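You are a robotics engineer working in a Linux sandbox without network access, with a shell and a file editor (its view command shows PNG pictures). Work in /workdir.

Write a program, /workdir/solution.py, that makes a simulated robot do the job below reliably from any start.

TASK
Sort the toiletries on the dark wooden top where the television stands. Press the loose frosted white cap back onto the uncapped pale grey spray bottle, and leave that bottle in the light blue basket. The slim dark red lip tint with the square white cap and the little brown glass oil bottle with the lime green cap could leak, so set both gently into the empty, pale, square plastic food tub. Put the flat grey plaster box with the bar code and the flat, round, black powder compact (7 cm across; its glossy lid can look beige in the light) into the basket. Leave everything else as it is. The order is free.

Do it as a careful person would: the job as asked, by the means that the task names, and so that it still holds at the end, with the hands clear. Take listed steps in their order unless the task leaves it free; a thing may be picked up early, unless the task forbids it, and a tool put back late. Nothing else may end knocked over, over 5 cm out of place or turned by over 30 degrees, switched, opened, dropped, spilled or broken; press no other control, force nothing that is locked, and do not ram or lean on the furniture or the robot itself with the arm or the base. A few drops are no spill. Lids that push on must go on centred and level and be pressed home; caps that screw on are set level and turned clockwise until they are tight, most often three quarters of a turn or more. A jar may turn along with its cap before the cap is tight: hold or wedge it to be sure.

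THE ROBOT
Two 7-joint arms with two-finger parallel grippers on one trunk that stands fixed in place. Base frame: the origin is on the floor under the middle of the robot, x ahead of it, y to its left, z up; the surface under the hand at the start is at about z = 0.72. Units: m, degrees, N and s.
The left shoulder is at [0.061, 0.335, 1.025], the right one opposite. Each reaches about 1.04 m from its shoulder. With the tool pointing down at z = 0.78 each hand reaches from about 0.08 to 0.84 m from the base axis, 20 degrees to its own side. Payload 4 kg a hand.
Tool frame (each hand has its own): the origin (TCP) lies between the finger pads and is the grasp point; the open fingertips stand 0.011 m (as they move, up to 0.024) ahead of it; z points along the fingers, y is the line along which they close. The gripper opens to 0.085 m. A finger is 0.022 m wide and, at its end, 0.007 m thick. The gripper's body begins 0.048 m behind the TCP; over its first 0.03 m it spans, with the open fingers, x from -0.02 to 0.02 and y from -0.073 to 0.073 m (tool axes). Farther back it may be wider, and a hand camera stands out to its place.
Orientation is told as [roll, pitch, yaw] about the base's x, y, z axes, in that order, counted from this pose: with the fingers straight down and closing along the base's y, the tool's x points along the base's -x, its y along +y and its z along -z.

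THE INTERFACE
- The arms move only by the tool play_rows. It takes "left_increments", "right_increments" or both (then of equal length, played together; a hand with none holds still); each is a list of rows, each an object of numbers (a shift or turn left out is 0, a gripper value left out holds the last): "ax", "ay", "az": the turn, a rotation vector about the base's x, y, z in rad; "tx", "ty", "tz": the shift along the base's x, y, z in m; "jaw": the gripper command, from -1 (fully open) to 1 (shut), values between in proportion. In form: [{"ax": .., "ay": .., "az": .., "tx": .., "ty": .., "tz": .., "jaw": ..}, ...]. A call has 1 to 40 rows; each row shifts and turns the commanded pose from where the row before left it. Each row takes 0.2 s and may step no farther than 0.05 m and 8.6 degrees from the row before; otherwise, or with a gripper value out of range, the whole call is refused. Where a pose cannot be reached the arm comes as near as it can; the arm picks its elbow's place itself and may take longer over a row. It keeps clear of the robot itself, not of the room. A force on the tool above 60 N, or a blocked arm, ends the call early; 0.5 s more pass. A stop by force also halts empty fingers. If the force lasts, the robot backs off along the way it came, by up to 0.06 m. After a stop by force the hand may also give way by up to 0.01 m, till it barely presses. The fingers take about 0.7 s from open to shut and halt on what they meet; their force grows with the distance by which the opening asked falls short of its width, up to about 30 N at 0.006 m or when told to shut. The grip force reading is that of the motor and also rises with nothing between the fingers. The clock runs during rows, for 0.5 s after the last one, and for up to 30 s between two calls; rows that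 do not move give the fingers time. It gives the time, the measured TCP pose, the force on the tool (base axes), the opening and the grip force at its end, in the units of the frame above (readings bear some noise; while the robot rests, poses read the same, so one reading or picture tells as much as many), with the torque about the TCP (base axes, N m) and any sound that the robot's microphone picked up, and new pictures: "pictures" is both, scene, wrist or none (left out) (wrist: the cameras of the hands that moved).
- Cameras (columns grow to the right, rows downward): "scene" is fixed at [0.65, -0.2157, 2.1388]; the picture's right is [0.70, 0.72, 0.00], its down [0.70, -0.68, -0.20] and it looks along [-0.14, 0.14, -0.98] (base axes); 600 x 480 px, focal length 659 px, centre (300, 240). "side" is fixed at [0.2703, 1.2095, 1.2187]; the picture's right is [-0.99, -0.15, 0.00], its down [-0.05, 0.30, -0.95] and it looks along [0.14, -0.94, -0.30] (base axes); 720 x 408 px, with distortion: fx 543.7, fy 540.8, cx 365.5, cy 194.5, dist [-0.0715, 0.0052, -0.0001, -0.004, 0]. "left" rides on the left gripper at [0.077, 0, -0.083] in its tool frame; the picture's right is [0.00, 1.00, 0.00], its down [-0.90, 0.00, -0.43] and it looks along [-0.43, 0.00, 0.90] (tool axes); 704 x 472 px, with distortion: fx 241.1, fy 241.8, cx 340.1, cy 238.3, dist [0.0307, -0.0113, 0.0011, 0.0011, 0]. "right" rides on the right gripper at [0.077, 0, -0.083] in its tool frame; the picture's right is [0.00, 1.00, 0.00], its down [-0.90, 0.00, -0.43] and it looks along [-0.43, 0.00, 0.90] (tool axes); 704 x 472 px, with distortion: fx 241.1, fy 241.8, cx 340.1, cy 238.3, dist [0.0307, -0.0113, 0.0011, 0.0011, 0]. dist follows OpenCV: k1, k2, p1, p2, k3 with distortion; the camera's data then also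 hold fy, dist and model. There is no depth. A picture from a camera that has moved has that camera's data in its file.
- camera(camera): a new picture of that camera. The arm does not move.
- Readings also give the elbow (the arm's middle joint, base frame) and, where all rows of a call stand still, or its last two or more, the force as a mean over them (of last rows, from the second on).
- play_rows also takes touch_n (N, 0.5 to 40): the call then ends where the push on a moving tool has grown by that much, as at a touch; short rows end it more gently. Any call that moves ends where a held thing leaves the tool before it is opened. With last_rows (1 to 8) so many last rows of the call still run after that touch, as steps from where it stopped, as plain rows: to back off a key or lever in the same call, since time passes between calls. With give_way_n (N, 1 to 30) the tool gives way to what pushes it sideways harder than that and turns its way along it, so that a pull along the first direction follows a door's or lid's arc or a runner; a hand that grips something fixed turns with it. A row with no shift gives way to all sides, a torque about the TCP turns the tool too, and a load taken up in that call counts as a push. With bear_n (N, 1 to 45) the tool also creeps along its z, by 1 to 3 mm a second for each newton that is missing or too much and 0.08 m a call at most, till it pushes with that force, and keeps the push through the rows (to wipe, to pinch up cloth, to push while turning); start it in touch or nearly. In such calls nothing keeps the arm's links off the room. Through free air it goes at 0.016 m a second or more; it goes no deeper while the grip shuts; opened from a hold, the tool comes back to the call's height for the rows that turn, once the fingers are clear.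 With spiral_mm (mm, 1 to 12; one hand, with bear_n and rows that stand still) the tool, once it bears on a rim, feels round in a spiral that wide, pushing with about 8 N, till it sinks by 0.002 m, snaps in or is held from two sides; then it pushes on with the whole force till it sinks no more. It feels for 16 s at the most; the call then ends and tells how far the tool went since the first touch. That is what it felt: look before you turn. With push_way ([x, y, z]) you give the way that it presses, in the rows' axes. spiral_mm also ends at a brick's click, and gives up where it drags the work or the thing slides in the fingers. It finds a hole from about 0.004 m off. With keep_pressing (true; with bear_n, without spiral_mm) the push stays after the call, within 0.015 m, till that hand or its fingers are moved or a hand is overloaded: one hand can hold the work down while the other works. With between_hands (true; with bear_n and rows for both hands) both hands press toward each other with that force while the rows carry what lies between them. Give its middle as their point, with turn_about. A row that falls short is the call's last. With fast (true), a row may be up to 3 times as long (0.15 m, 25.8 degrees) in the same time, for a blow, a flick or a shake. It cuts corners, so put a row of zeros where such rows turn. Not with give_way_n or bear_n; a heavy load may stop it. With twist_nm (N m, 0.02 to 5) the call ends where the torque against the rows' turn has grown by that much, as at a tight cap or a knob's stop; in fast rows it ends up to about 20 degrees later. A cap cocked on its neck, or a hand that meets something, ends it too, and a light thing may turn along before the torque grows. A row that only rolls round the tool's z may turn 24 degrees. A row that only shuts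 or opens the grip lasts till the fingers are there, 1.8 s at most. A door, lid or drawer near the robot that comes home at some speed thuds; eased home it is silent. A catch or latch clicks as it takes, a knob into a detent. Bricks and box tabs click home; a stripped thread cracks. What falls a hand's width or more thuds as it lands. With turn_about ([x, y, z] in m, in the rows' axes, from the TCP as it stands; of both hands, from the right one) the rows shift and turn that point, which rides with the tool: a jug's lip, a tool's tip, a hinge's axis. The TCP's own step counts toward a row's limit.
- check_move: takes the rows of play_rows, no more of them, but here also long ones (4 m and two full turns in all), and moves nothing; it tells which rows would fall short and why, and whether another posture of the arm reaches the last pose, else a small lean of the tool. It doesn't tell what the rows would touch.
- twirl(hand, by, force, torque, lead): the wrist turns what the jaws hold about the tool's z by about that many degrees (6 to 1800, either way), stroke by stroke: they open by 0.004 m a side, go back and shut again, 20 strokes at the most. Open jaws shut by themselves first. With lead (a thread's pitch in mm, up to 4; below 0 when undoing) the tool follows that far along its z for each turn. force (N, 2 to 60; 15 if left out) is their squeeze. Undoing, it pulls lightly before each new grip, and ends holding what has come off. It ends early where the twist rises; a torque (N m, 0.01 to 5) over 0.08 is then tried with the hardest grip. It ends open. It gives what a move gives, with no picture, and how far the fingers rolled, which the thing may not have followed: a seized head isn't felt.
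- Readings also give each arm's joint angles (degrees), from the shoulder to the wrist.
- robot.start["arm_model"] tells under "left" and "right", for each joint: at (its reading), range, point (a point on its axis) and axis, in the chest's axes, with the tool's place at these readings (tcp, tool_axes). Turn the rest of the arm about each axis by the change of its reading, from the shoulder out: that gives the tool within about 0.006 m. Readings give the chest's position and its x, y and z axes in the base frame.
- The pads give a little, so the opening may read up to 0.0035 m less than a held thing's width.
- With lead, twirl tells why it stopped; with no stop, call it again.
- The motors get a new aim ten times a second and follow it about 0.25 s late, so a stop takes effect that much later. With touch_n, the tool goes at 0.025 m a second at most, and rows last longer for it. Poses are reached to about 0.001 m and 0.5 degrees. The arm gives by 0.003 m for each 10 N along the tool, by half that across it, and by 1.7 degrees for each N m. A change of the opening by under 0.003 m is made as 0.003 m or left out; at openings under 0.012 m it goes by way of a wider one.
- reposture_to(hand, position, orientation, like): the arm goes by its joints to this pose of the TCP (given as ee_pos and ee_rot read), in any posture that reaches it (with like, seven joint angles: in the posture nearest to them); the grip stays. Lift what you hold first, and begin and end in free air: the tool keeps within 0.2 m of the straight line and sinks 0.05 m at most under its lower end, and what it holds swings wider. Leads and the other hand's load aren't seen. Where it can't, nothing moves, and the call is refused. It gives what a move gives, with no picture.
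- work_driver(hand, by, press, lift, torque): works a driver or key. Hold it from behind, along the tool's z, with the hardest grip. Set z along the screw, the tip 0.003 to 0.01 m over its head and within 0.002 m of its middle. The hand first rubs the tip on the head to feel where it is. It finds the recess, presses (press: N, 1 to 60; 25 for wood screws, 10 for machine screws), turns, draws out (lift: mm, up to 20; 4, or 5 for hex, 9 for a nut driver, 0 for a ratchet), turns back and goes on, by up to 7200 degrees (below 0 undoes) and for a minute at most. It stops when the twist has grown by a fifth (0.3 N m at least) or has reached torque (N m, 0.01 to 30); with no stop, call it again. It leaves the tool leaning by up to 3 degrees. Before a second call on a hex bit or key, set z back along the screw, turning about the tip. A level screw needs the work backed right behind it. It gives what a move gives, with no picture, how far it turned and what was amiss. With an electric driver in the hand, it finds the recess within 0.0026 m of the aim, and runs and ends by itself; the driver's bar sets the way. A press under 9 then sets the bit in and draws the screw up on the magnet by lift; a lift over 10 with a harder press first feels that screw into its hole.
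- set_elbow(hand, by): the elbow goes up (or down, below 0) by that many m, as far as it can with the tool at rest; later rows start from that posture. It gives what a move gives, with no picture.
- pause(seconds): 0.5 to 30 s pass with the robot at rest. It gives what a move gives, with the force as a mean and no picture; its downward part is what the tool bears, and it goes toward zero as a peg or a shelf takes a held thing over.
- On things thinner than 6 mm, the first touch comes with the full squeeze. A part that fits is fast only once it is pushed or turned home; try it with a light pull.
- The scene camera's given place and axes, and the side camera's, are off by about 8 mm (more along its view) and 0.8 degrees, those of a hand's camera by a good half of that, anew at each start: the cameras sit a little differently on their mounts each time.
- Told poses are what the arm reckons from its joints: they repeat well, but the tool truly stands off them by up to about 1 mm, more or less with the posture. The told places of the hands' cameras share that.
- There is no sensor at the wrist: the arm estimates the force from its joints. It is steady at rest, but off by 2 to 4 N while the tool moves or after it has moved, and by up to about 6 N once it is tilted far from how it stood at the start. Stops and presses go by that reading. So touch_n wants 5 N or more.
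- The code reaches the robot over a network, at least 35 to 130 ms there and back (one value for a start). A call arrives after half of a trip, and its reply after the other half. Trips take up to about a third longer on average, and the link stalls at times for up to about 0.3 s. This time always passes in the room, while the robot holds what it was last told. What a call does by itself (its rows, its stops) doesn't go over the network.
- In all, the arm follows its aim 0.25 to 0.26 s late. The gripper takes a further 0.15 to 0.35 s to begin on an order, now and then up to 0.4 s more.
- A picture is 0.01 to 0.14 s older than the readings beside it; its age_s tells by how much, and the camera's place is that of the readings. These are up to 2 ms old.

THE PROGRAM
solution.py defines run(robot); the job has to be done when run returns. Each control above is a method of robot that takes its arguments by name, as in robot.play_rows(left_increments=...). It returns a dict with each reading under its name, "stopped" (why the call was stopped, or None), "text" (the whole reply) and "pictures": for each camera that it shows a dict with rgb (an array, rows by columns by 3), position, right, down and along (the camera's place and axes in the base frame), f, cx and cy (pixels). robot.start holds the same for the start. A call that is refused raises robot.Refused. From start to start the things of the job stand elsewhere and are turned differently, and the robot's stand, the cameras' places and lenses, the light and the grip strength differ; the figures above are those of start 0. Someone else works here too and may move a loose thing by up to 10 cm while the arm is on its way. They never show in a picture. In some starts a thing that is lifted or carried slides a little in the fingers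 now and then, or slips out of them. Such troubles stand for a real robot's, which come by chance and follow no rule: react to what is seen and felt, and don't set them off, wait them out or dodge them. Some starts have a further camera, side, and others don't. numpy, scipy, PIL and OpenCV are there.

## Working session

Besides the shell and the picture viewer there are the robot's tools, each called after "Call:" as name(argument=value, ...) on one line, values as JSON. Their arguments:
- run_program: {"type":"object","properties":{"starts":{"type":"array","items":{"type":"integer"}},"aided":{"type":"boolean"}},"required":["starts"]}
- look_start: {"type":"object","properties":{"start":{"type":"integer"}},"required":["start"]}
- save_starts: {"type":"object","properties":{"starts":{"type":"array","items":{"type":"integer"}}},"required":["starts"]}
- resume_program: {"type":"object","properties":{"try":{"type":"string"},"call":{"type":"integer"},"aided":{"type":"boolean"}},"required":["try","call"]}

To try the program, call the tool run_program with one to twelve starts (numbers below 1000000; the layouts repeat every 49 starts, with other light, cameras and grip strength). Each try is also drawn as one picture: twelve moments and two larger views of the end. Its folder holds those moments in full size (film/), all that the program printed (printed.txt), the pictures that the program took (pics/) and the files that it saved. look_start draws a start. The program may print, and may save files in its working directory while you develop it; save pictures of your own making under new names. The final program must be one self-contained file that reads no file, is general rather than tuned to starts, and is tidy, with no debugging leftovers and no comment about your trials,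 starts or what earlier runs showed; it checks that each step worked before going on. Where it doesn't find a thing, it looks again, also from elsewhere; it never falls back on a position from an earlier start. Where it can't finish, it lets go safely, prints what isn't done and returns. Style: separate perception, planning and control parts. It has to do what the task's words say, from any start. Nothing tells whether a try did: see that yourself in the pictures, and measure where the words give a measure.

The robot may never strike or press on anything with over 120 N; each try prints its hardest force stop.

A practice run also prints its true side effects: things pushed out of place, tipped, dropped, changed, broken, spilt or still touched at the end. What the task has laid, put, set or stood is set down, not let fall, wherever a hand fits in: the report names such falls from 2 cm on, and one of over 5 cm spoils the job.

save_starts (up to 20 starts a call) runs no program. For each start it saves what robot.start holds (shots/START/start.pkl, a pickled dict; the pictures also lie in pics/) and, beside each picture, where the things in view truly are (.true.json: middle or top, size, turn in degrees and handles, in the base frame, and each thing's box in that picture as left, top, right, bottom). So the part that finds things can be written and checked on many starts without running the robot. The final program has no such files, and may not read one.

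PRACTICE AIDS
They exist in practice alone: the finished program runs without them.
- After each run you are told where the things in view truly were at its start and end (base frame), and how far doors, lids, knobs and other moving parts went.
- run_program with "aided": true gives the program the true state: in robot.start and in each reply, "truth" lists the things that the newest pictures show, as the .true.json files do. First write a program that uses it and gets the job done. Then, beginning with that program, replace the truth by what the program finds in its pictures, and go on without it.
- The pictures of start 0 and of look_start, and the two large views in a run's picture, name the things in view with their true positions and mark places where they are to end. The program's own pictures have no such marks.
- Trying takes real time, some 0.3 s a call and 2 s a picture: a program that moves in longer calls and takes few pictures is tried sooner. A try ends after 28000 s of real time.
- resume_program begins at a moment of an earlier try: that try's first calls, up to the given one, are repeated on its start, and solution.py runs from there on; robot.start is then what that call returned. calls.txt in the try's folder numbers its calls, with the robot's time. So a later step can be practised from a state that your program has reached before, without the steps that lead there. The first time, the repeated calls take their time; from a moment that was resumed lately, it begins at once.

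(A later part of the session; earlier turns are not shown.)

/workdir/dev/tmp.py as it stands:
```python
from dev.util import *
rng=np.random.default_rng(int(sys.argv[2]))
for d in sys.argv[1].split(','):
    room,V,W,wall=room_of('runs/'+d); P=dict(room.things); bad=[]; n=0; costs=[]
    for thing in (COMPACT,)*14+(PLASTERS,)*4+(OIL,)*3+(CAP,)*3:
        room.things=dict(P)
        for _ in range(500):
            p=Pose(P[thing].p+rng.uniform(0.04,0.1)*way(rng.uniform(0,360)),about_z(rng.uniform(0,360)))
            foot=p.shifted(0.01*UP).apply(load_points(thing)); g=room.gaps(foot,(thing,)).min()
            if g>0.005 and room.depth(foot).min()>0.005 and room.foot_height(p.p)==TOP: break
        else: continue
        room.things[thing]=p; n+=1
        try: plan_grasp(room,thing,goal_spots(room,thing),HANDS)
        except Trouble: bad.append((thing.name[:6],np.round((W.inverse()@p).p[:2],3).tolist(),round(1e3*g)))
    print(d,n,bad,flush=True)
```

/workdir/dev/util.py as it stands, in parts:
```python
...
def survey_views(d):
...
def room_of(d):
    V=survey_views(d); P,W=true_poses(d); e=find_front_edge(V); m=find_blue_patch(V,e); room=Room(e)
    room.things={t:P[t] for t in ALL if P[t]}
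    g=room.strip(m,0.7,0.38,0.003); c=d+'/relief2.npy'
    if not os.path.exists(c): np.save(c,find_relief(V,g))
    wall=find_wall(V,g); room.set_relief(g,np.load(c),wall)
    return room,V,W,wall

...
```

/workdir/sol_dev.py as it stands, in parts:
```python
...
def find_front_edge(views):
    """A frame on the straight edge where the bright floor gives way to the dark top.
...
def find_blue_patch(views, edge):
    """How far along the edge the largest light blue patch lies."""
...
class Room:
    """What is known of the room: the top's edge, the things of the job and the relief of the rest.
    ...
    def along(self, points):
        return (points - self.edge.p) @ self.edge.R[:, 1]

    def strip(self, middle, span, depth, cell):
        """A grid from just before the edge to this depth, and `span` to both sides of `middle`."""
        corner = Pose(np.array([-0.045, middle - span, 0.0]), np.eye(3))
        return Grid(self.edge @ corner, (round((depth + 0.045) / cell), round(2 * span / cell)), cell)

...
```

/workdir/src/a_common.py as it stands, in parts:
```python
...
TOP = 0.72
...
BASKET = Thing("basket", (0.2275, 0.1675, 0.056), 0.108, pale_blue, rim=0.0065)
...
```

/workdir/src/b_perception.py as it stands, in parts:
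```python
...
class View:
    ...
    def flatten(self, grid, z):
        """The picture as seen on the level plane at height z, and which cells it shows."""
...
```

```bash
cd /workdir; cat src/b_perception.py
```

```text
# ======================================================================================
# Perception: pictures
# ======================================================================================

@dataclass(frozen=True)
class Grid:
    """A level patch of square cells; rows run along the frame's x, columns along its y."""
    frame: Pose
    shape: tuple
    cell: float

    @staticmethod
    def around(point, radius, cell):
        n = 2 * round(radius / cell) + 1
        corner = at_height(point[:2] - (n // 2) * cell, 0.0)
        return Grid(Pose(corner, np.eye(3)), (n, n), cell)

    def place(self, row, column, z):
        local = np.stack(np.broadcast_arrays(row * self.cell, column * self.cell, z), -1)
        return self.frame.p + local @ self.frame.R.T

    def places(self, z):
        return self.place(*np.indices(self.shape), z)

    def index(self, points):
        return ((points - self.frame.p) @ self.frame.R)[..., :2] / self.cell


class View:
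    """An undistorted picture, the pose of its camera, and which pixels show the room.

    A hand's camera is placed by the pose of its tool, so that the two agree with each other.
    """

    def __init__(self, camera, picture, tool=None, opening=None):
        self.camera, self.tool, self.opening = camera, tool, opening
        raw = np.ascontiguousarray(picture["rgb"], np.uint8)
        self.size = raw.shape[1::-1]
        self.K = np.array([[picture["f"], 0, picture["cx"]],
                           [0, picture.get("fy", picture["f"]), picture["cy"]], [0, 0, 1.0]])
        maps = cv2.initUndistortRectifyMap(self.K, np.array(picture.get("dist", [0] * 5), float),
                                           None, self.K, self.size, cv2.CV_32FC1)
        self.rgb = cv2.remap(raw, *maps, cv2.INTER_CUBIC)
        covered = cv2.remap(np.ones(raw.shape[:2], np.uint8), *maps, cv2.INTER_NEAREST)
        self.covered = cv2.erode(covered, np.ones((5, 5)), borderValue=0)
        self.smooth = cv2.GaussianBlur(self.rgb.astype(np.float32), (0, 0), 0.7)
        self.soft = np.log(self.smooth + 20)
        self.white = float(np.percentile(self.soft[::4, ::4].mean(2), 90))
        axes = np.column_stack([picture[k] for k in ("right", "down", "along")])
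        self.told = Pose(np.array(picture["position"], float), Rotation.from_matrix(axes).as_matrix())
        if tool is not None:
            self.told = tool @ CAMERA_MOUNT
        self.remount(None)

    def remount(self, error):
        """Take the camera to sit off its told pose by `error` (None where that is not known)."""
        self.pose = self.told if error is None else self.told @ error
        self.mask = self.covered.copy()
        if self.tool is not None:
            for half, corners in hand_links(self.opening):
                link = np.array([(x, *c) for x in (-half, half) for c in corners])
                self.hide(self.tool.apply(link), 18 if error is None else 4)

    def hide(self, points, margin):
        """Mask the outline of these points, widened by so many pixels."""
        hull = cv2.convexHull(np.clip(self.project(points), -5000, 5000).astype(np.int32))
        cv2.fillConvexPoly(self.mask, hull, 0)
        cv2.polylines(self.mask, [hull], True, 0, 2 * margin)

    def project(self, points):
        q = (points - self.pose.p) @ self.pose.R @ self.K.T
        return np.where(q[..., 2:] > 1e-3, q[..., :2] / np.maximum(q[..., 2:], 1e-3), -1e4)

    def sample(self, image, points, mode=cv2.INTER_LINEAR):
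        pixels = self.project(points).astype(np.float32).reshape(-1, points.shape[-2], 2)
        return cv2.remap(image, pixels, None, mode).reshape(points.shape[:-1] + image.shape[2:])

    def shows(self, points):
        return self.sample(self.mask, points, cv2.INTER_NEAREST) > 0

    def pixel_size(self, points):
        return ((points - self.pose.p) @ self.pose.R[:, 2]) / self.K[0, 0]

    def flatten(self, grid, z):
        """The picture as seen on the level plane at height z, and which cells it shows."""
        origin = grid.place(0, 0, z)
        steps = [grid.place(0, 1, z) - origin, grid.place(1, 0, z) - origin, origin - self.pose.p]
        H = self.K @ self.pose.R.T @ np.column_stack(steps)
        size, inverse = grid.shape[::-1], cv2.WARP_INVERSE_MAP
        image = cv2.warpPerspective(self.soft, H, size, flags=inverse | cv2.INTER_LINEAR)
        shown = cv2.warpPerspective(self.mask, H, size, flags=inverse | cv2.INTER_NEAREST)
        rows, columns = np.ogrid[:grid.shape[0], :grid.shape[1]]
        ahead = H[2, 0] * columns + H[2, 1] * rows + H[2, 2] > 0.02
        return image, (cv2.erode(shown, np.ones((3, 3))) > 0) & ahead


def gradients(image):
    """Change per cell along the rows' and the columns' index."""
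    return (cv2.Sobel(image, cv2.CV_32F, 0, 1, scale=1 / 8), cv2.Sobel(image, cv2.CV_32F, 1, 0, scale=1 / 8))


def find_front_edge(views):
    """A frame on the straight edge where the bright floor gives way to the dark top.

    Its x points from the edge into the top, its y along the edge.
    """
    grid = Grid.around(np.array([0.45, 0.0]), 0.9, 0.005)
    places = grid.places(TOP)
    angles, bin_width, bins = np.arange(-80.0, 80.0, 0.5), 0.01, 100
    votes = np.zeros((len(angles), bins))
    for view in views:
        image, shown = view.flatten(grid, TOP)
        white = np.percentile(view.soft[..., 0], 90)
        bright = ramp(image[..., 0] - white, -0.7, -0.35).astype(np.float32)
        darker = -np.stack(gradients(cv2.GaussianBlur(bright, (0, 0), 1.0)), -1)
        strength = np.linalg.norm(darker, axis=-1)
        wide = cv2.blur(bright, (17, 17))
        ok = shown & (strength > 0.08) & (wide > 0.25) & (wide < 0.75)
        spots, toward, weight = places[ok], azimuth(darker[ok]), strength[ok]
        for row, angle in enumerate(angles):
            near = np.abs(toward - angle) < 6
            votes[row] += np.histogram(spots[near] @ way(angle), bins, (0, bins * bin_width),
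                                       weights=weight[near])[0]
    votes = ndimage.gaussian_filter(votes, (1.5, 0.8))
    votes[:, :10] = 0
    row, column = np.unravel_index(votes.argmax(), votes.shape)
    return Pose(way(angles[row]) * (column + 0.5) * bin_width, about_z(angles[row]))


def find_blue_patch(views, edge):
    """How far along the edge the largest light blue patch lies."""
    grid = Grid(edge.shifted(-edge.R[:, 1]), (20, 200), 0.01)
    evidence = np.zeros(grid.shape[1])
    for view in views:
        image, shown = view.flatten(grid, TOP + 0.07)
        red, green, blue = np.moveaxis(image, -1, 0)
        bright = ramp(blue - np.percentile(view.soft[..., 2], 90), -1.0, -0.5)
        evidence += (shown * bright * ramp(blue - red, 0.1, 0.3) * ramp(green - red, 0.05, 0.15)).sum(0)
    return ndimage.gaussian_filter1d(evidence, 8).argmax() * grid.cell - 1.0


# ======================================================================================
# Perception: how a hand's camera really sits
# ======================================================================================

def landmarks(view):
    """Rays (camera frame) and descriptors of the picture's distinct spots."""
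    grey = (255 * (cv2.cvtColor(view.rgb, cv2.COLOR_RGB2GRAY) / 255.0) ** 0.7).astype(np.uint8)
    spots, codes = cv2.SIFT_create(1500, contrastThreshold=0.015).detectAndCompute(grey, view.mask)
    if len(spots) < 2:
        return np.zeros((0, 3)), np.zeros((0, 128), np.float32)
    pixels = np.array([(s.pt[0] - 0.25, s.pt[1] - 0.25, 1.0) for s in spots])
    return unit(pixels @ np.linalg.inv(view.K).T), np.sqrt(codes / codes.sum(1, keepdims=True))


def match(codes_a, codes_b):
    """Indices of the descriptors that clearly belong together."""
    likeness = codes_a @ codes_b.T
    rows, best = np.arange(len(likeness)), likeness.argmax(1)
    second = np.partition(likeness, -2, axis=1)[:, -2]
    ok = (1 - likeness[rows, best] < 0.56 * (1 - second)) & (likeness.argmax(0)[best] == rows)
    return rows[ok], best[ok]


def fingertip_edges():
    """Points on the silhouette of the fully open pads (tool frame), the edges' ways and normals."""
    half, gap, tip = OPEN_PADS
    rows = []
    for s in (-1, 1):
        rows += [((half, s * (gap + y), tip), (0, 1, 0), (0, 0, 1)) for y in np.linspace(0.002, 0.005, 8)]
        rows += [((x, s * gap, tip), (1, 0, 0), (0, -s, 0)) for x in np.linspace(-0.005, 0.008, 10)]
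        rows += [((-half, s * gap, tip - z), (0, 0, 1), (0, -s, 0)) for z in np.linspace(0.004, 0.018, 10)]
    return np.moveaxis(np.array(rows), 1, 0)


def fingertip_rays(views):
    """Rays (camera frame) to the points of fingertip_edges, from pictures with open fingers."""
    tips, ways, normals = fingertip_edges()
    backlit = copy(views[0])
    backlit.smooth = np.percentile([view.smooth for view in views], 85, axis=0).astype(np.float32)
    backlit.pose, grey = CAMERA_MOUNT, np.log(backlit.smooth.mean(2) + 20)
    across, along = np.arange(-0.018, 0.0181, 0.001), np.arange(-0.024, 0.0241, 0.002)
    shifts = np.array(list(product(across, across, along))) @ CAMERA_MOUNT.R.T

    def contrast(part):
        beside, within = (backlit.sample(grey, tips + 0.0008 * s * normals - part[:, None]) for s in (1, -1))
        return np.clip(beside - within, -0.3, 0.3).mean(1)

    contrasts = np.concatenate([contrast(part) for part in np.array_split(shifts, 8)])
    backlit.pose = CAMERA_MOUNT.shifted(shifts[contrasts.argmax()])
    _, shift, _ = trace_edges(backlit, tips, normals, ways, 0.001)
    return unit(backlit.pose.inverse().apply(tips + shift[:, None] * normals))


def find_mount_error(views):
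    """How the camera sits off its told pose, from pictures with open fingers; None if unsure.

    The rays to each spot of the room have to meet, and the fingertips have to show where they are.
    """
    marks = [landmarks(view) for view in views]
    pairs = []
    for a, b in combinations(range(len(views)), 2):
        apart = np.linalg.norm(views[a].told.p - views[b].told.p)
        if 0.03 < apart < 0.25 and len(marks[a][0]) and len(marks[b][0]):
            i, j = match(marks[a][1], marks[b][1])
            pairs.append((views[a].told, views[b].told, marks[a][0][i], marks[b][0][j]))
    if len(views) < 4 or sum(len(pair[2]) for pair in pairs) < 200:
        return None
    focal, tip_rays = views[0].K[0, 0], fingertip_rays(views)
    tips, tip_ways, _ = fingertip_edges()

    def error_of(x):
        return Pose(x[:3], Rotation.from_rotvec(x[3:]).as_matrix())

    def room_misses(x):
        error, pixels = error_of(x), []
        for told_a, told_b, rays_a, rays_b in pairs:
            a, b = told_a @ error, told_b @ error
            rays_a, rays_b = rays_a @ a.R.T, rays_b @ b.R.T
            plane_a, plane_b = np.cross(a.p - b.p, rays_a), np.cross(a.p - b.p, rays_b)
            pixels.append(focal * np.sum(plane_a * rays_b, 1) / np.sqrt(np.sum(plane_a ** 2 + plane_b ** 2, 1)))
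        return np.concatenate(pixels)

    def tip_misses(x):
        camera = CAMERA_MOUNT @ error_of(x)
        return focal * np.sum(unit(np.cross(tips - camera.p, tip_ways)) * (tip_rays @ camera.R.T), 1)

    x = least_squares(lambda x: np.r_[tip_misses(x), 1000 * x[3:]], np.zeros(6), x_scale=1e-3).x
    plausible = np.abs(room_misses(x)) < 12
    for spread in (2.0, 1.0, 0.4):
        x = least_squares(lambda x: np.r_[room_misses(x)[plausible], np.tile(tip_misses(x), 10)], x,
                          loss="cauchy", f_scale=spread, x_scale=1e-3).x
    agree = max(np.median(np.abs(room_misses(x))), np.median(np.abs(tip_misses(x)))) < 1.0
    return error_of(x) if agree else None


# ======================================================================================
# Perception: things
# ======================================================================================

@dataclass(frozen=True)
class Sighting:
    pose: Pose
    support: float      # the share of its visible outline that the pictures bear out
    likeness: float     # how well its colours fit

    @property
    def score(self):
        return self.support * self.likeness


def edge_field(views, grid, z):
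    """Edge directions (as doubled angles) on a plane, averaged: only what lies in it adds up."""
    field_sum, weights = np.zeros(grid.shape, np.complex64), np.zeros(grid.shape, np.float32)
    places = grid.places(z).astype(np.float32)
    for view in views:
        image, shown = view.flatten(grid, z)
        if shown.any():
            gx, gy = gradients(image)
            xx, yy, xy = (cv2.transform(a, np.full((1, 3), 1 / 3)) for a in (gx * gx, gy * gy, gx * gy))
            offset = places - view.pose.p.astype(np.float32)
            weight = shown / np.einsum("ijk,ijk->ij", offset, offset) ** 2
            field_sum += (xx - yy + 2j * xy) * (weight / (xx + yy + 0.04 ** 2))
            weights += weight
    return field_sum / np.maximum(weights, 1e-6)


def outline_peaks(thing, field, grid, z, count, within):
    """The poses at which the thing's outline best follows the edges of a field."""
    points, normals = thing.edges(grid.cell)
    on_top = points[:, 2] == thing.height
    points, normals = points[on_top], normals[on_top]
    radius = np.hypot(*thing.top[:2]) / 2
    half = int(radius / grid.cell) + 3
    turns = 1 if thing.round else int(np.ceil(np.radians(thing.symmetry) * radius / (1.5 * grid.cell)))
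    yaws = np.arange(turns) * thing.symmetry / turns
    parts = [cv2.GaussianBlur(part, (0, 0), 0.6) for part in (field.real.copy(), field.imag.copy())]
    best, best_yaw = np.zeros(grid.shape, np.float32), np.zeros(grid.shape)
    for yaw in yaws:
        cells = np.round((points @ about_z(yaw).T)[:, :2] / grid.cell).astype(int) + half
        kernel = np.zeros((2 * half + 1,) * 2, complex)
        np.add.at(kernel, tuple(cells.T), np.exp(2j * np.radians(azimuth(normals) + yaw)) / len(points))
        response = sum(cv2.filter2D(part, -1, k.astype(np.float32), borderType=cv2.BORDER_CONSTANT)
                       for part, k in zip(parts, (kernel.real, kernel.imag)))
        best_yaw[response > best] = yaw
        best = np.maximum(best, response)
    rows, columns = np.nonzero((best == cv2.dilate(best, np.ones((7, 7)))) & (best > 0.12) & within)
    order = np.argsort(-best[rows, columns])[:count]
    return [(best[r, c], Pose(grid.place(r, c, z - thing.height), grid.frame.R @ about_z(best_yaw[r, c])))
            for r, c in zip(rows[order], columns[order])]


def colours_at(thing, pose, views):
    """The colours of the thing's top if it stood at this pose; None if no picture shows it."""
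    short = thing.top[1]
    insets = [thing.rim / 2] if thing.rim else np.array([0.14, 0.24, 0.34, 0.44]) * short
    inside = pose.apply(np.vstack([thing.ring(float(inset), short / 12)[0] for inset in insets]))
    outside = pose.apply(thing.ring(-0.004, short / 12)[0])
    rows = []
    for view in sorted(views, key=lambda v: np.linalg.norm(v.pose.p - pose.p))[:8]:
        shown, shown_outside = view.shows(inside), view.shows(outside)
        if shown.mean() > 0.3 and shown_outside.mean() > 0.2:
            colours = view.sample(view.soft, inside)[shown]
            red, green, blue = np.median(colours, 0)
            dark, light, bright = np.percentile(colours.mean(1), [10, 50, 90])
            around = np.median(view.sample(view.soft, outside)[shown_outside].mean(1))
            hues = colours[:, [0, 2]] - colours[:, [1]] - (red - green, blue - green)
            rows.append((red - green, blue - green, light - view.white, light - around, bright - dark,
                         np.percentile(np.abs(hues).sum(1), 85)))
    return Colours(*np.median(rows, 0)) if rows else None


def trace_edges(view, points, normals, ways, reach):
    """For points of an outline: whether the view shows them, how far along the normal an edge
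    lies, and how sharp that edge is (little where it runs across the outline's way)."""
    size = view.pixel_size(points)
    offsets = np.linspace(-1, 1, 21) * (reach + 1.5 * size)[:, None]
    lines = points[:, None] + offsets[..., None] * normals[:, None]
    colours = view.sample(view.smooth, lines)
    gap = offsets[:, 1] - offsets[:, 0]
    slope = np.linalg.norm(colours[:, 2:] - colours[:, :-2], axis=-1) * (size / (2 * gap))[:, None]
    inner = slope[:, 1:-1]
    peaks = inner * (inner >= slope[:, :-2]) * (inner > slope[:, 2:])
    at = (peaks * np.exp(-0.5 * (offsets[:, 2:-2] / reach) ** 2)).argmax(1)
    rows = np.arange(len(at))
    before, peak, after = slope[rows, at], slope[rows, at + 1], slope[rows, at + 2]
    between = np.clip(0.5 * (after - before) / np.maximum(2 * peak - before - after, 1e-6), -1, 1)
    aside = view.sample(view.smooth, lines[rows, at + 2, None] + (ways * size[:, None])[:, None] * [[-1], [1]])
    crossing = np.linalg.norm(aside[:, 1] - aside[:, 0], axis=-1) / 2
    level = np.linalg.norm(colours[rows, at + 2], axis=-1) + 35
    shown = view.shows(lines[:, ::10]).all(1)
    return shown, offsets[rows, at + 2] + gap * between, (peaks[rows, at] - 2.5 * crossing) / level


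def fit_outline(thing, pose, views, free="xy", reach=0.003):
    """Move the pose till the thing's outline lies on the pictures' edges; also gives the support.

    `free` names what may change besides the turn about its axis: x, y, z and t for the tilt.
    """
    local, local_normals = thing.edges(min(thing.top[1] / 14, 0.004))
    views = sorted(views, key=lambda v: np.linalg.norm(v.pose.p - pose.p))[:8]
    stiffness = np.array([1e-6 if c in free else 1e6 for c in "xyztt"] + [1e6 if thing.round else 1e-9, 0.05])
    support = 0.0
    for window in (reach, reach / 2, 0.001, 0.001):
        points, normals, axis = pose.apply(local), local_normals @ pose.R.T, pose.R[:, 2]
        centre = pose.p + thing.height * axis
        rows, shifts, weights, sizes, votes = [], [], [], [], []
        for view in views:
            shown, shift, step = trace_edges(view, points, normals, np.cross(axis, normals), window)
            rays = unit(points - view.pose.p)
            lever = normals - axis * (np.sum(rays * normals, 1) / (rays @ axis))[:, None]
            jacobian = np.column_stack([lever @ pose.R, np.cross(points - centre, lever) @ pose.R, np.ones(len(rays))])
            rows.append(jacobian[shown])
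            shifts.append(shift[shown])
            weights.append(ramp(step, 0.005, 0.025)[shown])
            sizes.append(view.pixel_size(points)[shown])
            votes.append(np.full(shown.sum(), shown.mean()))
        rows, shifts, weights, sizes, votes = map(np.concatenate, (rows, shifts, weights, sizes, votes))
        if len(rows) < 0.3 * len(local):
            return pose, 0.0
        x, tolerance = np.zeros(7), 0.0003 + 0.5 * sizes
        for widen in (4, 2, 1, 1):
            agree = 1 / (1 + ((shifts - rows @ x) / (widen * tolerance)) ** 2)
            weight = weights * agree * (0.001 / tolerance) ** 2
            weight /= max(weight.sum(), 1e-9)
            x = np.linalg.solve(rows.T * weight @ rows + np.diag(stiffness), rows.T * weight @ shifts)
        near = np.abs(shifts - rows @ np.r_[x[:6], np.clip(x[6], -0.0008, 0.0008)]) < 1.3 * tolerance
        support = float(np.average(weights * near, weights=votes / sizes ** 2))
        turned = pose.R @ Rotation.from_rotvec(x[3:6]).as_matrix()
        pose = Pose(centre + pose.R @ x[:3] - thing.height * turned[:, 2], turned)
    return pose, support


def views_of(point, views):
    """The views by the camera that came nearest to the point: one camera agrees best with itself."""
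    nearest = sorted(views, key=lambda view: np.linalg.norm(view.pose.p - point))[:5]
    camera = max(HANDS, key=lambda side: sum(view.camera == side for view in nearest))
    return [view for view in views if view.camera == camera]


def examine(thing, pose, views, free="xy", reach=0.003):
    """What the pictures say of a thing that is thought to stand at about this pose."""
    pose, support = fit_outline(thing, pose, views, free, reach)
    colours = colours_at(thing, pose, views)
    return Sighting(pose, support, float(thing.looks(colours)) if colours else 0.0)


def sightings(thing, views, grid, foot, within=True):
    """Places on a grid where the pictures show this thing with its foot at that height, best first."""
    z = foot + thing.height
    rated = []
    for strength, pose in outline_peaks(thing, edge_field(views, grid, z), grid, z, 12, within):
        colours = colours_at(thing, pose, views)
        if colours:
            rated.append((strength * thing.looks(colours), pose))
    found = [examine(thing, pose, views_of(pose.p, views), "xyz")
             for merit, pose in sorted(rated, key=lambda r: -r[0])[:3] if merit > 0.02]
    return sorted((s for s in found if abs(s.pose.p[2] - foot) < 0.006), key=lambda s: -s.score)


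def best_sighting(thing, guesses, views, free):
    """The best of the fits that start from these poses."""
    pose, _ = max((fit_outline(thing, guess, views, free, 0.004) for guess in guesses), key=lambda fit: fit[1])
    return examine(thing, pose, views, free)


def sighting_in_fingers(thing, pose, view):
    """Where a held thing shows that may have slid up or down from this pose."""
    return best_sighting(thing, [pose.shifted(z * UP) for z in np.arange(-0.028, 0.0201, 0.004)], [view], "z")


def sighting_in_basket(thing, basket, views):
    """Where a flat thing shows that lies, maybe aslant, on what is in the basket; None if nowhere."""
    grid, views = Grid.around(basket.p, BASKET.top[0] / 2, 0.0015), views_of(basket.p, views)
    within = outside(BASKET, (grid.places(TOP) - basket.p) @ basket.R) < -0.02
    peaks = [peak for z in TOP + np.arange(0.065, 0.125, 0.01)
             for peak in outline_peaks(thing, edge_field(views, grid, z), grid, z, 3, within)]
    tilts = Rotation.from_rotvec(np.radians(24) * np.vstack([np.zeros(3), way(np.arange(0.0, 360, 45))])).as_matrix()
    guesses = [Pose(pose.p + thing.height * (UP - tilt[:, 2]), tilt @ pose.R)
               for _, pose in sorted(peaks, key=lambda peak: -peak[0])[:8] for tilt in tilts]
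    return best_sighting(thing, guesses, views, "xyzt") if guesses else None


# ======================================================================================
# Perception: heights
# ======================================================================================

def stereo_points(a, b):
    """Points of the room from two pictures taken side by side from above."""
    focal, width, height = a.K[0, 0], 680, 520
    base = np.linalg.norm(b.pose.p - a.pose.p)
    right = (b.pose.p - a.pose.p) / base
    along = unit(right * right[2] - UP)
    axes = np.column_stack([right, np.cross(along, right), along])
    above = (a.pose.p[2] + b.pose.p[2]) / 2 - TOP
    least = int(0.85 * focal * base / (above + 0.1))
    span = 16 * int(np.clip((focal * base / max(above - 0.16, 0.04) - least) // 16 + 1, 3, 10))
    images, masks, centres = [], [], [width / 2 + 80 - least / 2, width / 2 + 80 + least / 2]
    for view, centre in zip((a, b), centres):
        K = np.array([[focal, 0, centre], [0, focal, height / 2], [0, 0, 1]])
        H = K @ axes.T @ view.pose.R @ np.linalg.inv(view.K)
        images.append(cv2.warpPerspective((255 * (view.smooth / 255) ** 0.6).astype(np.uint8), H, (width, height)))
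        masks.append(cv2.warpPerspective(view.mask, H, (width, height), flags=cv2.INTER_NEAREST) > 0)
    matcher = cv2.StereoSGBM_create(0, span, 5, P1=600, P2=2400, disp12MaxDiff=1, preFilterCap=31,
                                    uniquenessRatio=12, speckleWindowSize=40, speckleRange=1,
                                    mode=cv2.STEREO_SGBM_MODE_HH)
    disparity = matcher.compute(*images) / 16
    texture = cv2.blur(np.abs(gradients(cv2.cvtColor(images[0], cv2.COLOR_RGB2GRAY))[1]), (3, 3))
    rows, columns = np.nonzero((disparity > 0) & masks[0] & (texture > 1.5))
    disparity = disparity[rows, columns]
    partners = np.maximum(np.round(columns - disparity).astype(int), 0)
    differs = np.abs(images[0][rows, columns].astype(int) - images[1][rows, partners]).max(1)
    rays = np.column_stack([(columns - centres[0]) / focal, (rows - height / 2) / focal, np.ones(len(rows))])
    points = a.pose.p + rays @ axes.T * (focal * base / (disparity + least))[:, None]
    return points[masks[1][rows, partners] & (differs < 45)]


def find_relief(views, grid):
    """For each cell, the greatest height that several pairs of pictures agree on (else the top's)."""
    shape, lowest = (*grid.shape, 64), TOP - 4 * grid.cell
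    votes, hit = np.zeros(shape, np.uint8), np.zeros(shape, bool)
    for a, b in combinations(views, 2):
        apart = b.pose.p - a.pose.p
        if a.camera == b.camera and 0.03 < np.linalg.norm(apart) < 0.16 and abs(unit(apart)[2]) < 0.55:
            points = stereo_points(a, b)
            cells = np.round(np.column_stack([grid.index(points), (points[:, 2] - lowest) / grid.cell])).astype(int)
            seen = np.zeros(shape, bool)
            seen[tuple(cells[((cells >= 0) & (cells < shape)).all(1)].T)] = True
            hit |= seen
            votes += ndimage.maximum_filter(seen, (2, 2, 3))
    solid = hit & (votes >= 3)
    parts, _ = ndimage.label(ndimage.maximum_filter(solid, 2))
    solid &= np.bincount(parts[solid], minlength=parts.max() + 1)[parts] >= 20
    return np.maximum(lowest + grid.cell * (solid * np.arange(shape[2])).max(2), TOP)


def find_wall(views, grid):
    """For each column of the grid, the first row that is taken by the television; None if unseen.

    The television is the space above the top that looks black from everywhere. Beside it, the
    hands may go a little deeper.
    """
    black, seen = np.zeros(grid.shape), np.zeros(grid.shape)
    front = slice(round(0.06 / grid.cell), round(0.21 / grid.cell))
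    for view in views:
        on_top, shown = view.flatten(grid, TOP)
        if shown[front].any():
            wood = np.exp(np.percentile(on_top.max(2)[front][shown[front]], 30)) - 20
            image, shown = view.flatten(grid, TOP + 0.08)
            black += shown & (np.exp(image.max(2)) - 20 < 0.6 * wood)
            seen += shown
    depth = round(0.045 / grid.cell)
    is_black = (black > 0.8 * seen).astype(np.uint8)
    thick = cv2.morphologyEx(is_black, cv2.MORPH_OPEN, np.ones((depth | 1, 5)), borderValue=0)
    parts, count = ndimage.label(thick)
    if not count:
        return None
    screen = parts == np.bincount(parts[parts > 0]).argmax()
    face = int(np.median(screen.argmax(0)[screen.any(0)]))
    behind = slice(face + depth // 2, face + 2 * depth)
    taken = black[behind].sum(0) >= 0.6 * seen[behind].sum(0)
    taken = ndimage.minimum_filter1d(ndimage.maximum_filter1d(taken, 2 * depth + 1), 2 * depth + 1)
    runs, _ = ndimage.label(taken)
    beside = ~np.isin(runs, runs[screen.any(0) & taken])
    return face + beside * round(0.06 / grid.cell) - round(0.006 / grid.cell)
```

```bash
cd /workdir; cat src/d_control.py; cat dev/exp_cap.py; cat dev/debug.py; cat dev/util.py; cat build.py
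```

```text
# ======================================================================================
# Control
# ======================================================================================

def jaw_command(opening):
    return float(np.clip(1 - 2 * opening / FULL_OPENING, -1, 1))


def rows_along(start, path, stride):
    """Rows for play_rows that lead from `start` through every stride-th pose of the path."""
    count = len(path.p)
    rows, last = [], start
    for i in np.round(np.linspace(0, count, int(np.ceil(count / stride)) + 1)[1:]).astype(int) - 1:
        turn = Rotation.from_matrix(path.R[i] @ last.R.T).as_rotvec()
        rows.append(dict(zip(("tx", "ty", "tz", "ax", "ay", "az"), map(float, (*(path.p[i] - last.p), *turn)))))
        last = path[i]
    return rows


class Arm:
    """One arm: its latest readings, what it holds, and its moves."""

    def __init__(self, robot, side):
        self.robot, self.side = robot, side
        self.reply = robot.start
        self.mount_error = None
        self.hold = None
        self.snapped = False

    def read(self, name):
        return self.reply[f"{self.side}_{name}"]

    @property
    def pose(self):
        turn = Rotation.from_euler("xyz", self.read("ee_rot"), degrees=True).as_matrix()
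        return Pose(np.array(self.read("ee_pos"), float), turn @ FINGERS_DOWN)

    @property
    def opening(self):
        return self.read("opening")

    @property
    def load(self):
        """The pose of the held thing."""
        return self.pose @ self.hold.pose

    @property
    def roll(self):
        return self.read("joint angles")[6] * (1 if self.side == "left" else -1)

    @property
    def bearing(self):
        """The angle of the first joint at which the shoulder faces the wrist."""
        wrist = self.pose.p - WRIST_TO_TCP * self.pose.R[:, 2]
        return float(azimuth(wrist - SHOULDERS[self.side])) * (-1 if self.side == "left" else 1)

    @property
    def wound_up(self):
        return abs(self.read("joint angles")[0] - self.bearing) > 90

    def picture(self):
        view = View(self.side, self.robot.camera(camera=self.side)["pictures"][self.side], self.pose, self.opening)
        view.remount(self.mount_error)
        return view

    def call(self, control, **arguments):
        try:
            return getattr(self.robot, control)(**arguments)
        except self.robot.Refused as refusal:
            raise OutOfReach(f"the {self.side} arm refused a move: {refusal}") from refusal

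    def play(self, rows, **options):
        """Play rows; gives why they were stopped, if so. Raises Trouble if the load slips."""
        self.reply = self.call("play_rows", **{f"{self.side}_increments": rows}, **options)
        self.snapped |= any("heard" in line and "snap" in line for line in self.reply["text"].splitlines())
        stopped = self.reply["stopped"]
        if self.hold and not self.feels(self.hold):
            self.check_hold()
        return stopped

    @property
    def squeezing(self):
        return self.read("finger_force") > 4

    def feels(self, hold):
        return self.squeezing and -0.0045 < self.opening - hold.width < 0.008

    def check_hold(self):
        """Let the fingers come to rest; raises Trouble if they are empty or have a new part of the load."""
        self.reply = self.call("pause", seconds=1.5)
        hold = self.hold
        if not self.squeezing:
            self.open_to(hold.loose)
            raise Trouble(f"the {hold.thing.name} slipped out of the fingers")
        if not self.feels(hold):
            self.hold = hold.at_its_end(self.opening)
            raise Trouble(f"the {hold.thing.name} slipped in the fingers")

    def check_reach(self, rows):
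        if "fall short" in self.call("check_move", **{f"{self.side}_increments": rows})["text"]:
            raise OutOfReach(f"the {self.side} arm cannot follow the path")

    def follow(self, path, stride=4):
        """Move through free air along the path; with a load, slowly and a short way at a time."""
        stride, count = (min(stride, 2), 5) if self.hold else (stride, 40)
        rows = rows_along(self.pose, path, stride)
        for i in range(0, len(rows), count):
            if i % 40 == 0:
                self.check_reach(rows[i:i + 40])
            if stopped := self.play(rows[i:i + count]):
                raise Trouble(f"the {self.side} arm was stopped: {stopped}")

    def go(self, end, stride=2):
        self.follow(straight(self.side, self.pose, end, self.roll), stride)

    def settle(self, target, tolerance=0.0005):
        """Go to a pose close by, correcting until the readings agree with it."""
        for _ in range(5):
            if np.linalg.norm(target.p - self.pose.p) < tolerance:
                return
            self.play(rows_along(self.pose, straight(self.side, self.pose, target, self.roll), 1))

    def lower_to(self, z, step=0.002):
        """Go straight down to this height; tells whether something was touched on the way."""
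        while self.pose.p[2] > z + 0.0015:
            drop = min(self.pose.p[2] - z, 40 * step)
            count = int(np.ceil(drop / step - 1e-6))
            rows, before = [{"tz": -drop / count}] * count, self.pose.p[2]
            self.check_reach(rows)
            if self.play(rows, touch_n=5):
                return True
            if drop < 40 * step or before - self.pose.p[2] < drop / 2:
                break
        return False

    def feel_along(self, path):
        """Follow a path of small steps till its end or a touch."""
        rows = rows_along(self.pose, path, 1)
        self.check_reach(rows)
        self.play(rows, touch_n=5)

    def raise_elbow(self):
        """Bring the elbow back up if it has sagged."""
        sag = posture(self.side, self.pose)[4][2] - self.read("elbow")[2]
        if sag > 0.035:
            self.reply = self.call("set_elbow", hand=self.side, by=float(sag))

    def unwind(self):
        """Swing the shoulder round to the hand's side; the hand has to be in free air."""
        self.reply = self.call("reposture_to", hand=self.side, position=self.read("ee_pos"),
                               orientation=self.read("ee_rot"), like=[self.bearing, 10, 0, 90, 0, 80, 0])

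    def open_to(self, opening):
        self.hold = None
        if abs(opening - self.opening) > 0.002:
            self.play([{"jaw": jaw_command(opening)}])

    def grip(self, hold):
        self.play([{"jaw": jaw_command(hold.tight)}])
        if not self.feels(hold):
            self.open_to(hold.wide)
            raise Trouble(f"the fingers did not close on the {hold.thing.name}")
        self.hold = hold

    def press_until_snap(self, most):
        """Push straight down, a little harder each time, till something snaps or at `most` newtons."""
        start, resting = self.pose.p, self.read("ft_force")[2]
        for _ in range(24):
            if self.snapped or self.read("ft_force")[2] - resting > most:
                break
            drift = 0.7 * (start - self.pose.p)
            if self.play([{"tx": float(drift[0]), "ty": float(drift[1]), "tz": -0.002}]):
                break

GOALS_ALL=dict(GOALS)
for _t in (OIL,TINT,COMPACT,PLASTERS): GOALS.pop(_t)
_n=[0]; _hook=Job.hook_cap
def _hook2(s,arm,seat):
    _n[0]+=1; a=(int(s.room.things[TUB].p[0]*1e3)*37+_n[0]*130)%360; r=[0.005,0.0035,0.0025,0,0,0][_n[0]-1]
    _p('MODE',a,r)
    return _hook(s,arm,seat.shifted(r*seat.R@way(float(a))))
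Job.hook_cap=_hook2


# ---- development only: logging against the truth ----
import traceback as _tb, pickle as _pk, time as _time
_NAMES={'basket':'plastic basket','tub':'food box','spray bottle':'face mist bottle button','cap':'face mist bottle cap','lip tint':'lip tint cap','oil bottle':'hair oil bottle','plaster box':'plaster box','powder compact':'powder compact'}
_truth={}; _clock=[0.0]; _npic=[0]; _log=[]; _meta=[]; _job=[]
def _p(*a):
    _log.append(' '.join(map(str,('%5.1f'%_clock[0],)+a)))
def _mm(v): return np.round(np.asarray(v)*1000,1).tolist()
class _Robot:
    def __init__(s,r):
        s._r=r; s.Refused=r.Refused; s.start=r.start; s.n=0
        for t in r.start.get('truth',[]): _truth[t['name']]=t
    def __getattr__(s,k):
        f=getattr(s._r,k)
        def call(**a):
            r=f(**a); s.n+=1; _npic[0]+=k=='camera'
            if k=='camera': _meta.append(dict(call=s.n,side=a['camera'],truth=r.get('truth'),**{n:_job[0].arms[a['camera']].read(n) for n in ('opening','joint angles','elbow','ee_pos','ee_rot')}))
            _clock[0]=r.get('time_s',_clock[0])
            for t in r.get('truth',[]) or []:
                o=_truth.get(t['name'])
                if t['name']!='baby shoe': _truth[t['name']]=t
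            x=[l for l in r['text'].split('\n') if l and 'as much as was asked' not in l and not l.startswith(('stops so far','left_','right_','chest','time','left joints','right joints'))]
            if k=='check_move':
                if 'fall short' in r['text']: _p('   CHECK',r['text'][:260])
            elif x and k!='camera': _p('   X#%d'%s.n,k,' | '.join(x)[:110])
            return r
        return call
def _err(thing,pose):
    t=_truth.get(_NAMES[thing.name])
    if not t: return 'no truth'
    h={'lip tint':0.08,'spray bottle':0.125,'powder compact':0.0055}.get(thing.name,thing.height/2)
    return 'err %s tilt %s'%(_mm(pose.p+h*pose.R[:,2]-t['centre']),t.get('tilt'))
def _wrap(cls,name,after):
    f=getattr(cls,name)
    def g(s,*a,**k):
        r=f(s,*a,**k); after(s,r,*a,**k); return r
    setattr(cls,name,g)
_examine=examine; _last=[None]
def examine(*a,**k):
    _last[0]=_examine(*a,**k); return _last[0]
def _desc(arm):
    t=arm.pose; return '%s %s h%d l%d q%s F%s o%.4f/%.0f'%(arm.side[0],np.round(t.p,4).tolist(),t.yaw,round(np.degrees(np.arcsin(t.R[2,0]))),np.round(arm.read('joint angles')[4:]).astype(int).tolist(),arm.read('ft_force'),arm.opening,arm.read('finger_force'))
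_sightings=sightings; _scores=[None]
def sightings(*a):
    r=_sightings(*a); _scores[0]=['%.2f'%x.score for x in r]; return r
_sib=sighting_in_basket
def sighting_in_basket(thing,*a):
    r=_sib(thing,*a); _p('  heap',thing.name,r and ('%.2f %.2f'%(r.support,r.likeness),_err(thing,r.pose),round(np.degrees(np.arccos(r.pose.R[2,2]))))); return r
_sif=sighting_in_fingers
def sighting_in_fingers(thing,pose,view):
    r=_sif(thing,pose,view); _p('  in hand#%d'%_npic[0],_err(thing,pose),'seen %.2f'%r.support,_mm(r.pose.p-pose.p)); return r
def _loc(s,r,thing,*a,**k):
    _p('locate',thing.name,r and _err(thing,s.room.things[thing]),_scores[0]); _scores[0]=None
_wrap(Workplace,'locate',_loc)
_wrap(Workplace,'confirm',lambda s,r,thing,*a,**k:_p('confirm#%d'%_npic[0],thing.name,r,'%.2f %.2f'%(_last[0].support,_last[0].likeness),_err(thing,_last[0].pose)))
_wrap(Arm,'unwind',lambda s,r:_p('UNWOUND',s.read('joint angles')))
_wrap(Arm,'feel_along',lambda s,r,p:_p('  hooked',s.reply['stopped'],_desc(s)))
_wrap(Job,'hook_cap',lambda s,r,*a:_p('HOOK',r))
_wrap(Arm,'lower_to',lambda s,r,z,*a:_p('  lower %.4f'%z,r,_desc(s)))
_wrap(Arm,'check_hold',lambda s,r:_p('  HOLD OK',_desc(s)))
_wrap(Job,'put_aside',lambda s,r,a:a.hold and _p('  STILL HOLDS',_desc(a)))
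_wrap(Arm,'grip',lambda s,r,h:_p('  grip',_desc(s)))
_wrap(Arm,'press_until_snap',lambda s,r,m:_p('  press',s.snapped,_desc(s)))
_wrap(Workplace,'__init__',lambda s,r,*a:_job.append(s))
def _tr(name):
    t=_truth.get(_NAMES[name]); return t and (t['centre'],t.get('yaw'),t.get('tilt'))
_wrap(Job,'put',lambda s,r,thing:_p('PUT',thing.name,_tr(thing.name),'released',np.round(s.room.things[thing].p,3),'in basket',_mm((s.room.things[BASKET].inverse()@s.room.things[thing]).p[:2])))
_init=Trouble.__init__
def _trouble(s,*a): _p('!!',type(s).__name__,*a); Exception.__init__(s,*a)
Trouble.__init__=_trouble
_run=run
def run(robot):
    try: _run(_Robot(robot))
    except Exception: _p(_tb.format_exc()); print(_tb.format_exc()[-400:])
    _pk.dump(dict(meta=_meta,errors={h:(a.mount_error.p,a.mount_error.R) for h,a in _job[0].arms.items() if a.mount_error}),open('meta.pkl','wb'))
    open('log.txt','w').write('\n'.join(_log)+'\n')
    print('t=%.0f'%_clock[0],'hooks',''.join(l.split()[-1][0] for l in _log if 'HOOK' in l),[l for l in _log if '!!' in l][:6])
import sys; sys.path.insert(0,'/workdir')
from sol_dev import *
from lib_truth import *
from dev.mont import mont
def tool_of(m): return Pose(np.array(m['ee_pos']),Rotation.from_euler('xyz',m['ee_rot'],degrees=True).as_matrix()@FINGERS_DOWN)
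def cam_of(d):
    return Pose(np.array(d['position']),Rotation.from_matrix(np.column_stack([d[k] for k in ("right","down","along")])).as_matrix())
def world(T):
    b=T['plastic basket']; R=about_z(b['yaw']+103.); return Pose(np.array([*b['centre'][:2],0])-R@[0.46,-0.117,0],R)
import glob,pickle,os,time,json
from dev.cam import load
NAMES={BASKET.name:'plastic basket',TUB.name:'food box',BOTTLE.name:'face mist bottle',CAP.name:'face mist bottle cap',TINT.name:'lip tint',OIL.name:'hair oil bottle',PLASTERS.name:'plaster box',COMPACT.name:'powder compact'}
ALL=[BASKET,TUB,BOTTLE,CAP,TINT,OIL,PLASTERS,COMPACT]
from dev.pic import files
def run_views(d,idx,opening=0.085):
    M=pickle.load(open(d+'/meta.pkl','rb')); F=files(d); V=[]
    for i in idx:
        m=M['meta'][i-1]; v=View(m['side'],load(F[i]),tool_of(m),m.get('opening') or opening)
        e=M['errors'].get(m['side']); v.remount(Pose(*e) if e else None); V.append(v)
    return V
FIXED={CAP:(0.52,-0.29,-90),TINT:(0.433,-0.029,-65),OIL:(0.56,0.12,-90),PLASTERS:(0.422,-0.412,-40),BOTTLE:(0.48,-0.199,30)}
def true_poses(d):
    s=int(d.split('start')[1])%49; T=truth(s); W=world(T); P={}
    for t in ALL:
        k=NAMES[t.name]; z=TOP+0.003*(t in(BOTTLE,TINT))
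        P[t]=Pose(np.array([*T[k]['centre'][:2],z]),about_z(float(T[k]['yaw']))) if k in T else W@Pose(np.array([*FIXED[t][:2],z]),about_z(float(FIXED[t][2]))) if t in FIXED else None
    return P,W

def meta(d): return pickle.load(open(d+'/meta.pkl','rb'))['meta']
def survey_views(d):
    M=meta(d); n=0
    while n<len(M) and abs((tool_of(M[n])@CAMERA_MOUNT).p[2]-1.03)<0.004 and M[n]['opening']>0.084: n+=1
    V=run_views(d,range(1,n+1)); c=d+'/calib2.pkl'
    if not os.path.exists(c):
        for v in V: v.remount(None)
        E={h:find_mount_error([v for v in V if v.camera==h]) for h in HANDS}
        pickle.dump({h:(e.p,e.R) for h,e in E.items() if e},open(c,'wb'))
    E=pickle.load(open(c,'rb')); V=[v for v in V if v.camera in E]
    for v in V: v.remount(Pose(*E[v.camera]))
    return V
def room_of(d):
    V=survey_views(d); P,W=true_poses(d); e=find_front_edge(V); m=find_blue_patch(V,e); room=Room(e)
    room.things={t:P[t] for t in ALL if P[t]}
    g=room.strip(m,0.7,0.38,0.003); c=d+'/relief2.npy'
    if not os.path.exists(c): np.save(c,find_relief(V,g))
    wall=find_wall(V,g); room.set_relief(g,np.load(c),wall)
    return room,V,W,wall

def replay(d,own=True):
    V=survey_views(d)
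    if own: V=run_views(d,range(1,len(V)+1))
    w=Workplace.__new__(Workplace); w.room=Room(find_front_edge(V)); w.middle=find_blue_patch(V,w.room.edge)
    w.take_pictures=lambda span:V; w.survey(THINGS); return w,V
import glob,sys
parts=sorted(glob.glob('src/[a-e]_*.py'))+sys.argv[2:]
open(sys.argv[1] if len(sys.argv)>1 else 'solution.py','w').write(''.join(open(p).read() for p in parts))
```

```bash
cd /workdir; python build.py; ls runs | tail -30; cat dev/pic.py; cat > /tmp/t1.py <<'E'
from dev.util import *
import cv2
ims=[]
for d in sorted(glob.glob('runs/024*'))[:4]:
    room,V,W,wall=room_of(d)
    g=room.strip(room.along(room.things[BASKET].p),0.6,0.3,0.002)
    st=[];
    for v in V:
        im,sh=v.flatten(g,TOP); im=im.copy(); im[~sh]=np.nan; st.append(im)
    st=np.array(st)
    lo=np.nanpercentile(st,20,axis=0)
    ims.append(np.nan_to_num(np.exp(lo)-20).clip(0,255).astype(np.uint8))
im=np.vstack(ims); im=(255*(im/255)**0.7).astype(np.uint8)
cv2.imwrite('pics/m.png',cv2.resize(im[...,::-1],None,fx=1.8,fy=1.8))
E
cp /tmp/t1.py tmp.py; python tmp.py 2>&1 | tail -3
```

```text
022_start52
023_start52
024_start100
024_start101
024_start102
024_start103
024_start104
024_start105
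024_start106
024_start52
025_start0
025_start100
025_start102
025_start105
025_start11
026_start107
026_start108
026_start110
026_start114
026_start133
027_start0
027_start100
027_start102
027_start110
028_start0
028_start100
028_start102
028_start104
028_start110
028_start133
import sys,glob
from dev.mont import mont
def files(d): return [None]+sorted(f for f in glob.glob(d+'/pics/*.png') if '/000_' not in f and f.endswith(('left.png','right.png','scene.png')))
if __name__=='__main__':
    F=files(sys.argv[1]); mont([F[int(n)] for n in sys.argv[2:]],'pics/m.png',2 if len(sys.argv)<9 else 3,s=1.0 if len(sys.argv)<9 else 0.7)
```

View /workdir/pics/m.png

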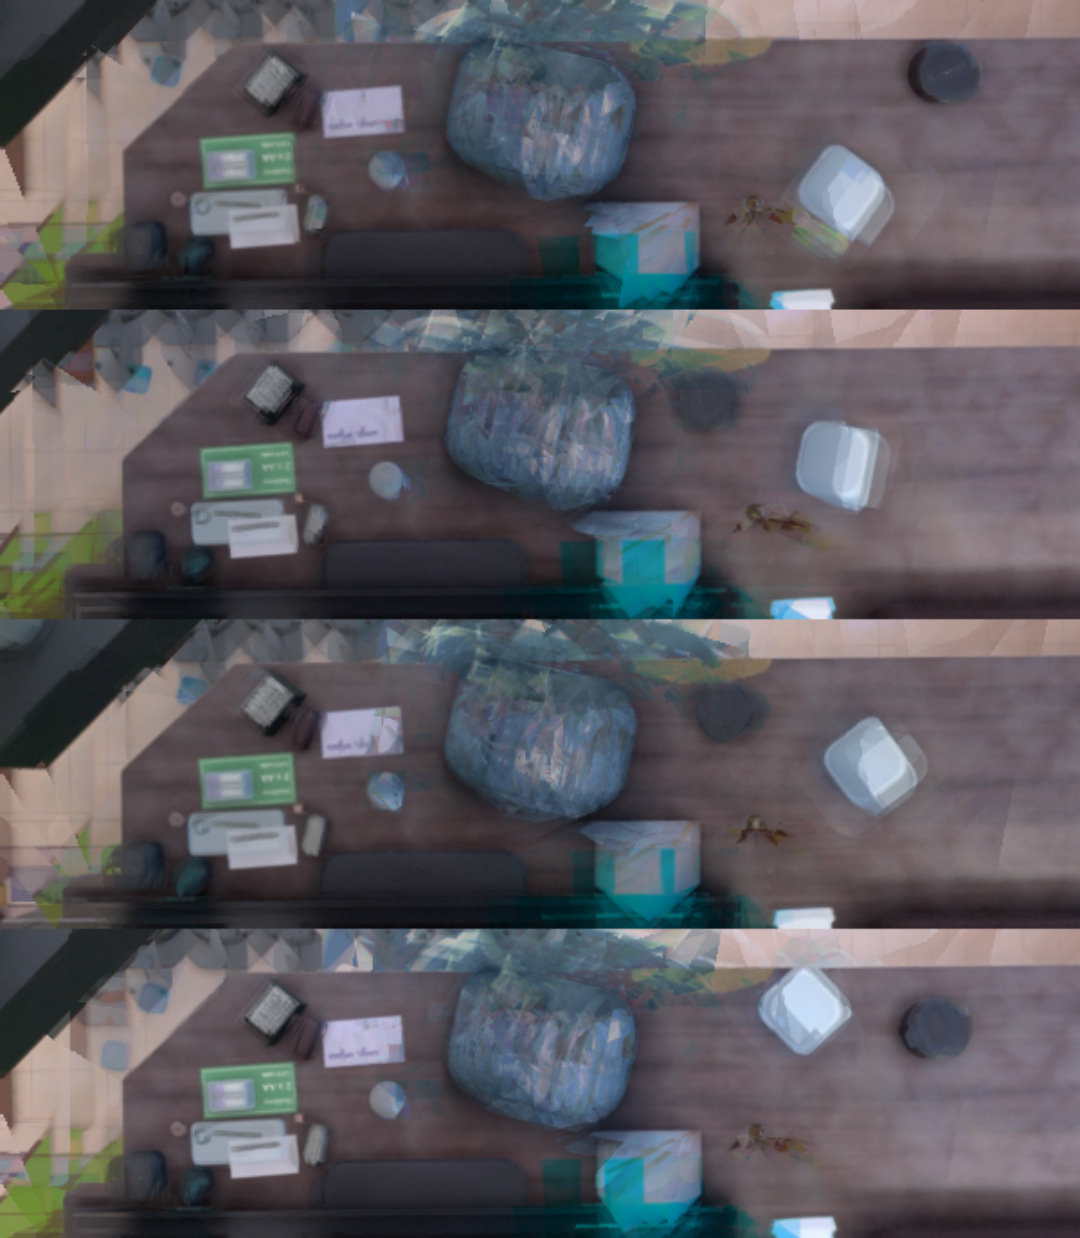

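```bash
cd /workdir; cat > /tmp/e1.py <<'E'
from dev.ed import *
sub(B,'''def find_wall(views, grid):''','''def find_bare_top(views, grid):
    """The cells that look like the dark wood from somewhere: those that nothing flat and pale covers."""
    darkest = np.full(grid.shape, np.inf)
    for view in views:
        image, shown = view.flatten(grid, TOP)
        darkest = np.where(shown, np.minimum(darkest, image.max(2)), darkest)
    return darkest < np.median(darkest[np.isfinite(darkest)]) + 0.25


def find_wall(views, grid):''')
E
python /tmp/e1.py; python build.py sol_dev.py; cat > tmp.py <<'E'
from dev.util import *
import cv2
ims=[]
for d in sorted(glob.glob('runs/024*'))[:8]+sorted(glob.glob('runs/026*'))[:4]:
    V=survey_views(d); e=find_front_edge(V); m=find_blue_patch(V,e); room=Room(e)
    g=room.strip(m,0.7,0.38,0.003)
    ims.append(find_bare_top(V,g).astype(np.uint8)*255)
im=np.hstack([np.vstack(ims[:6]),np.vstack(ims[6:])])
cv2.imwrite('pics/m.png',cv2.resize(im,None,fx=1.3,fy=1.3))
E
python tmp.py 2>&1 | tail -3
```

```text
(no output)
```

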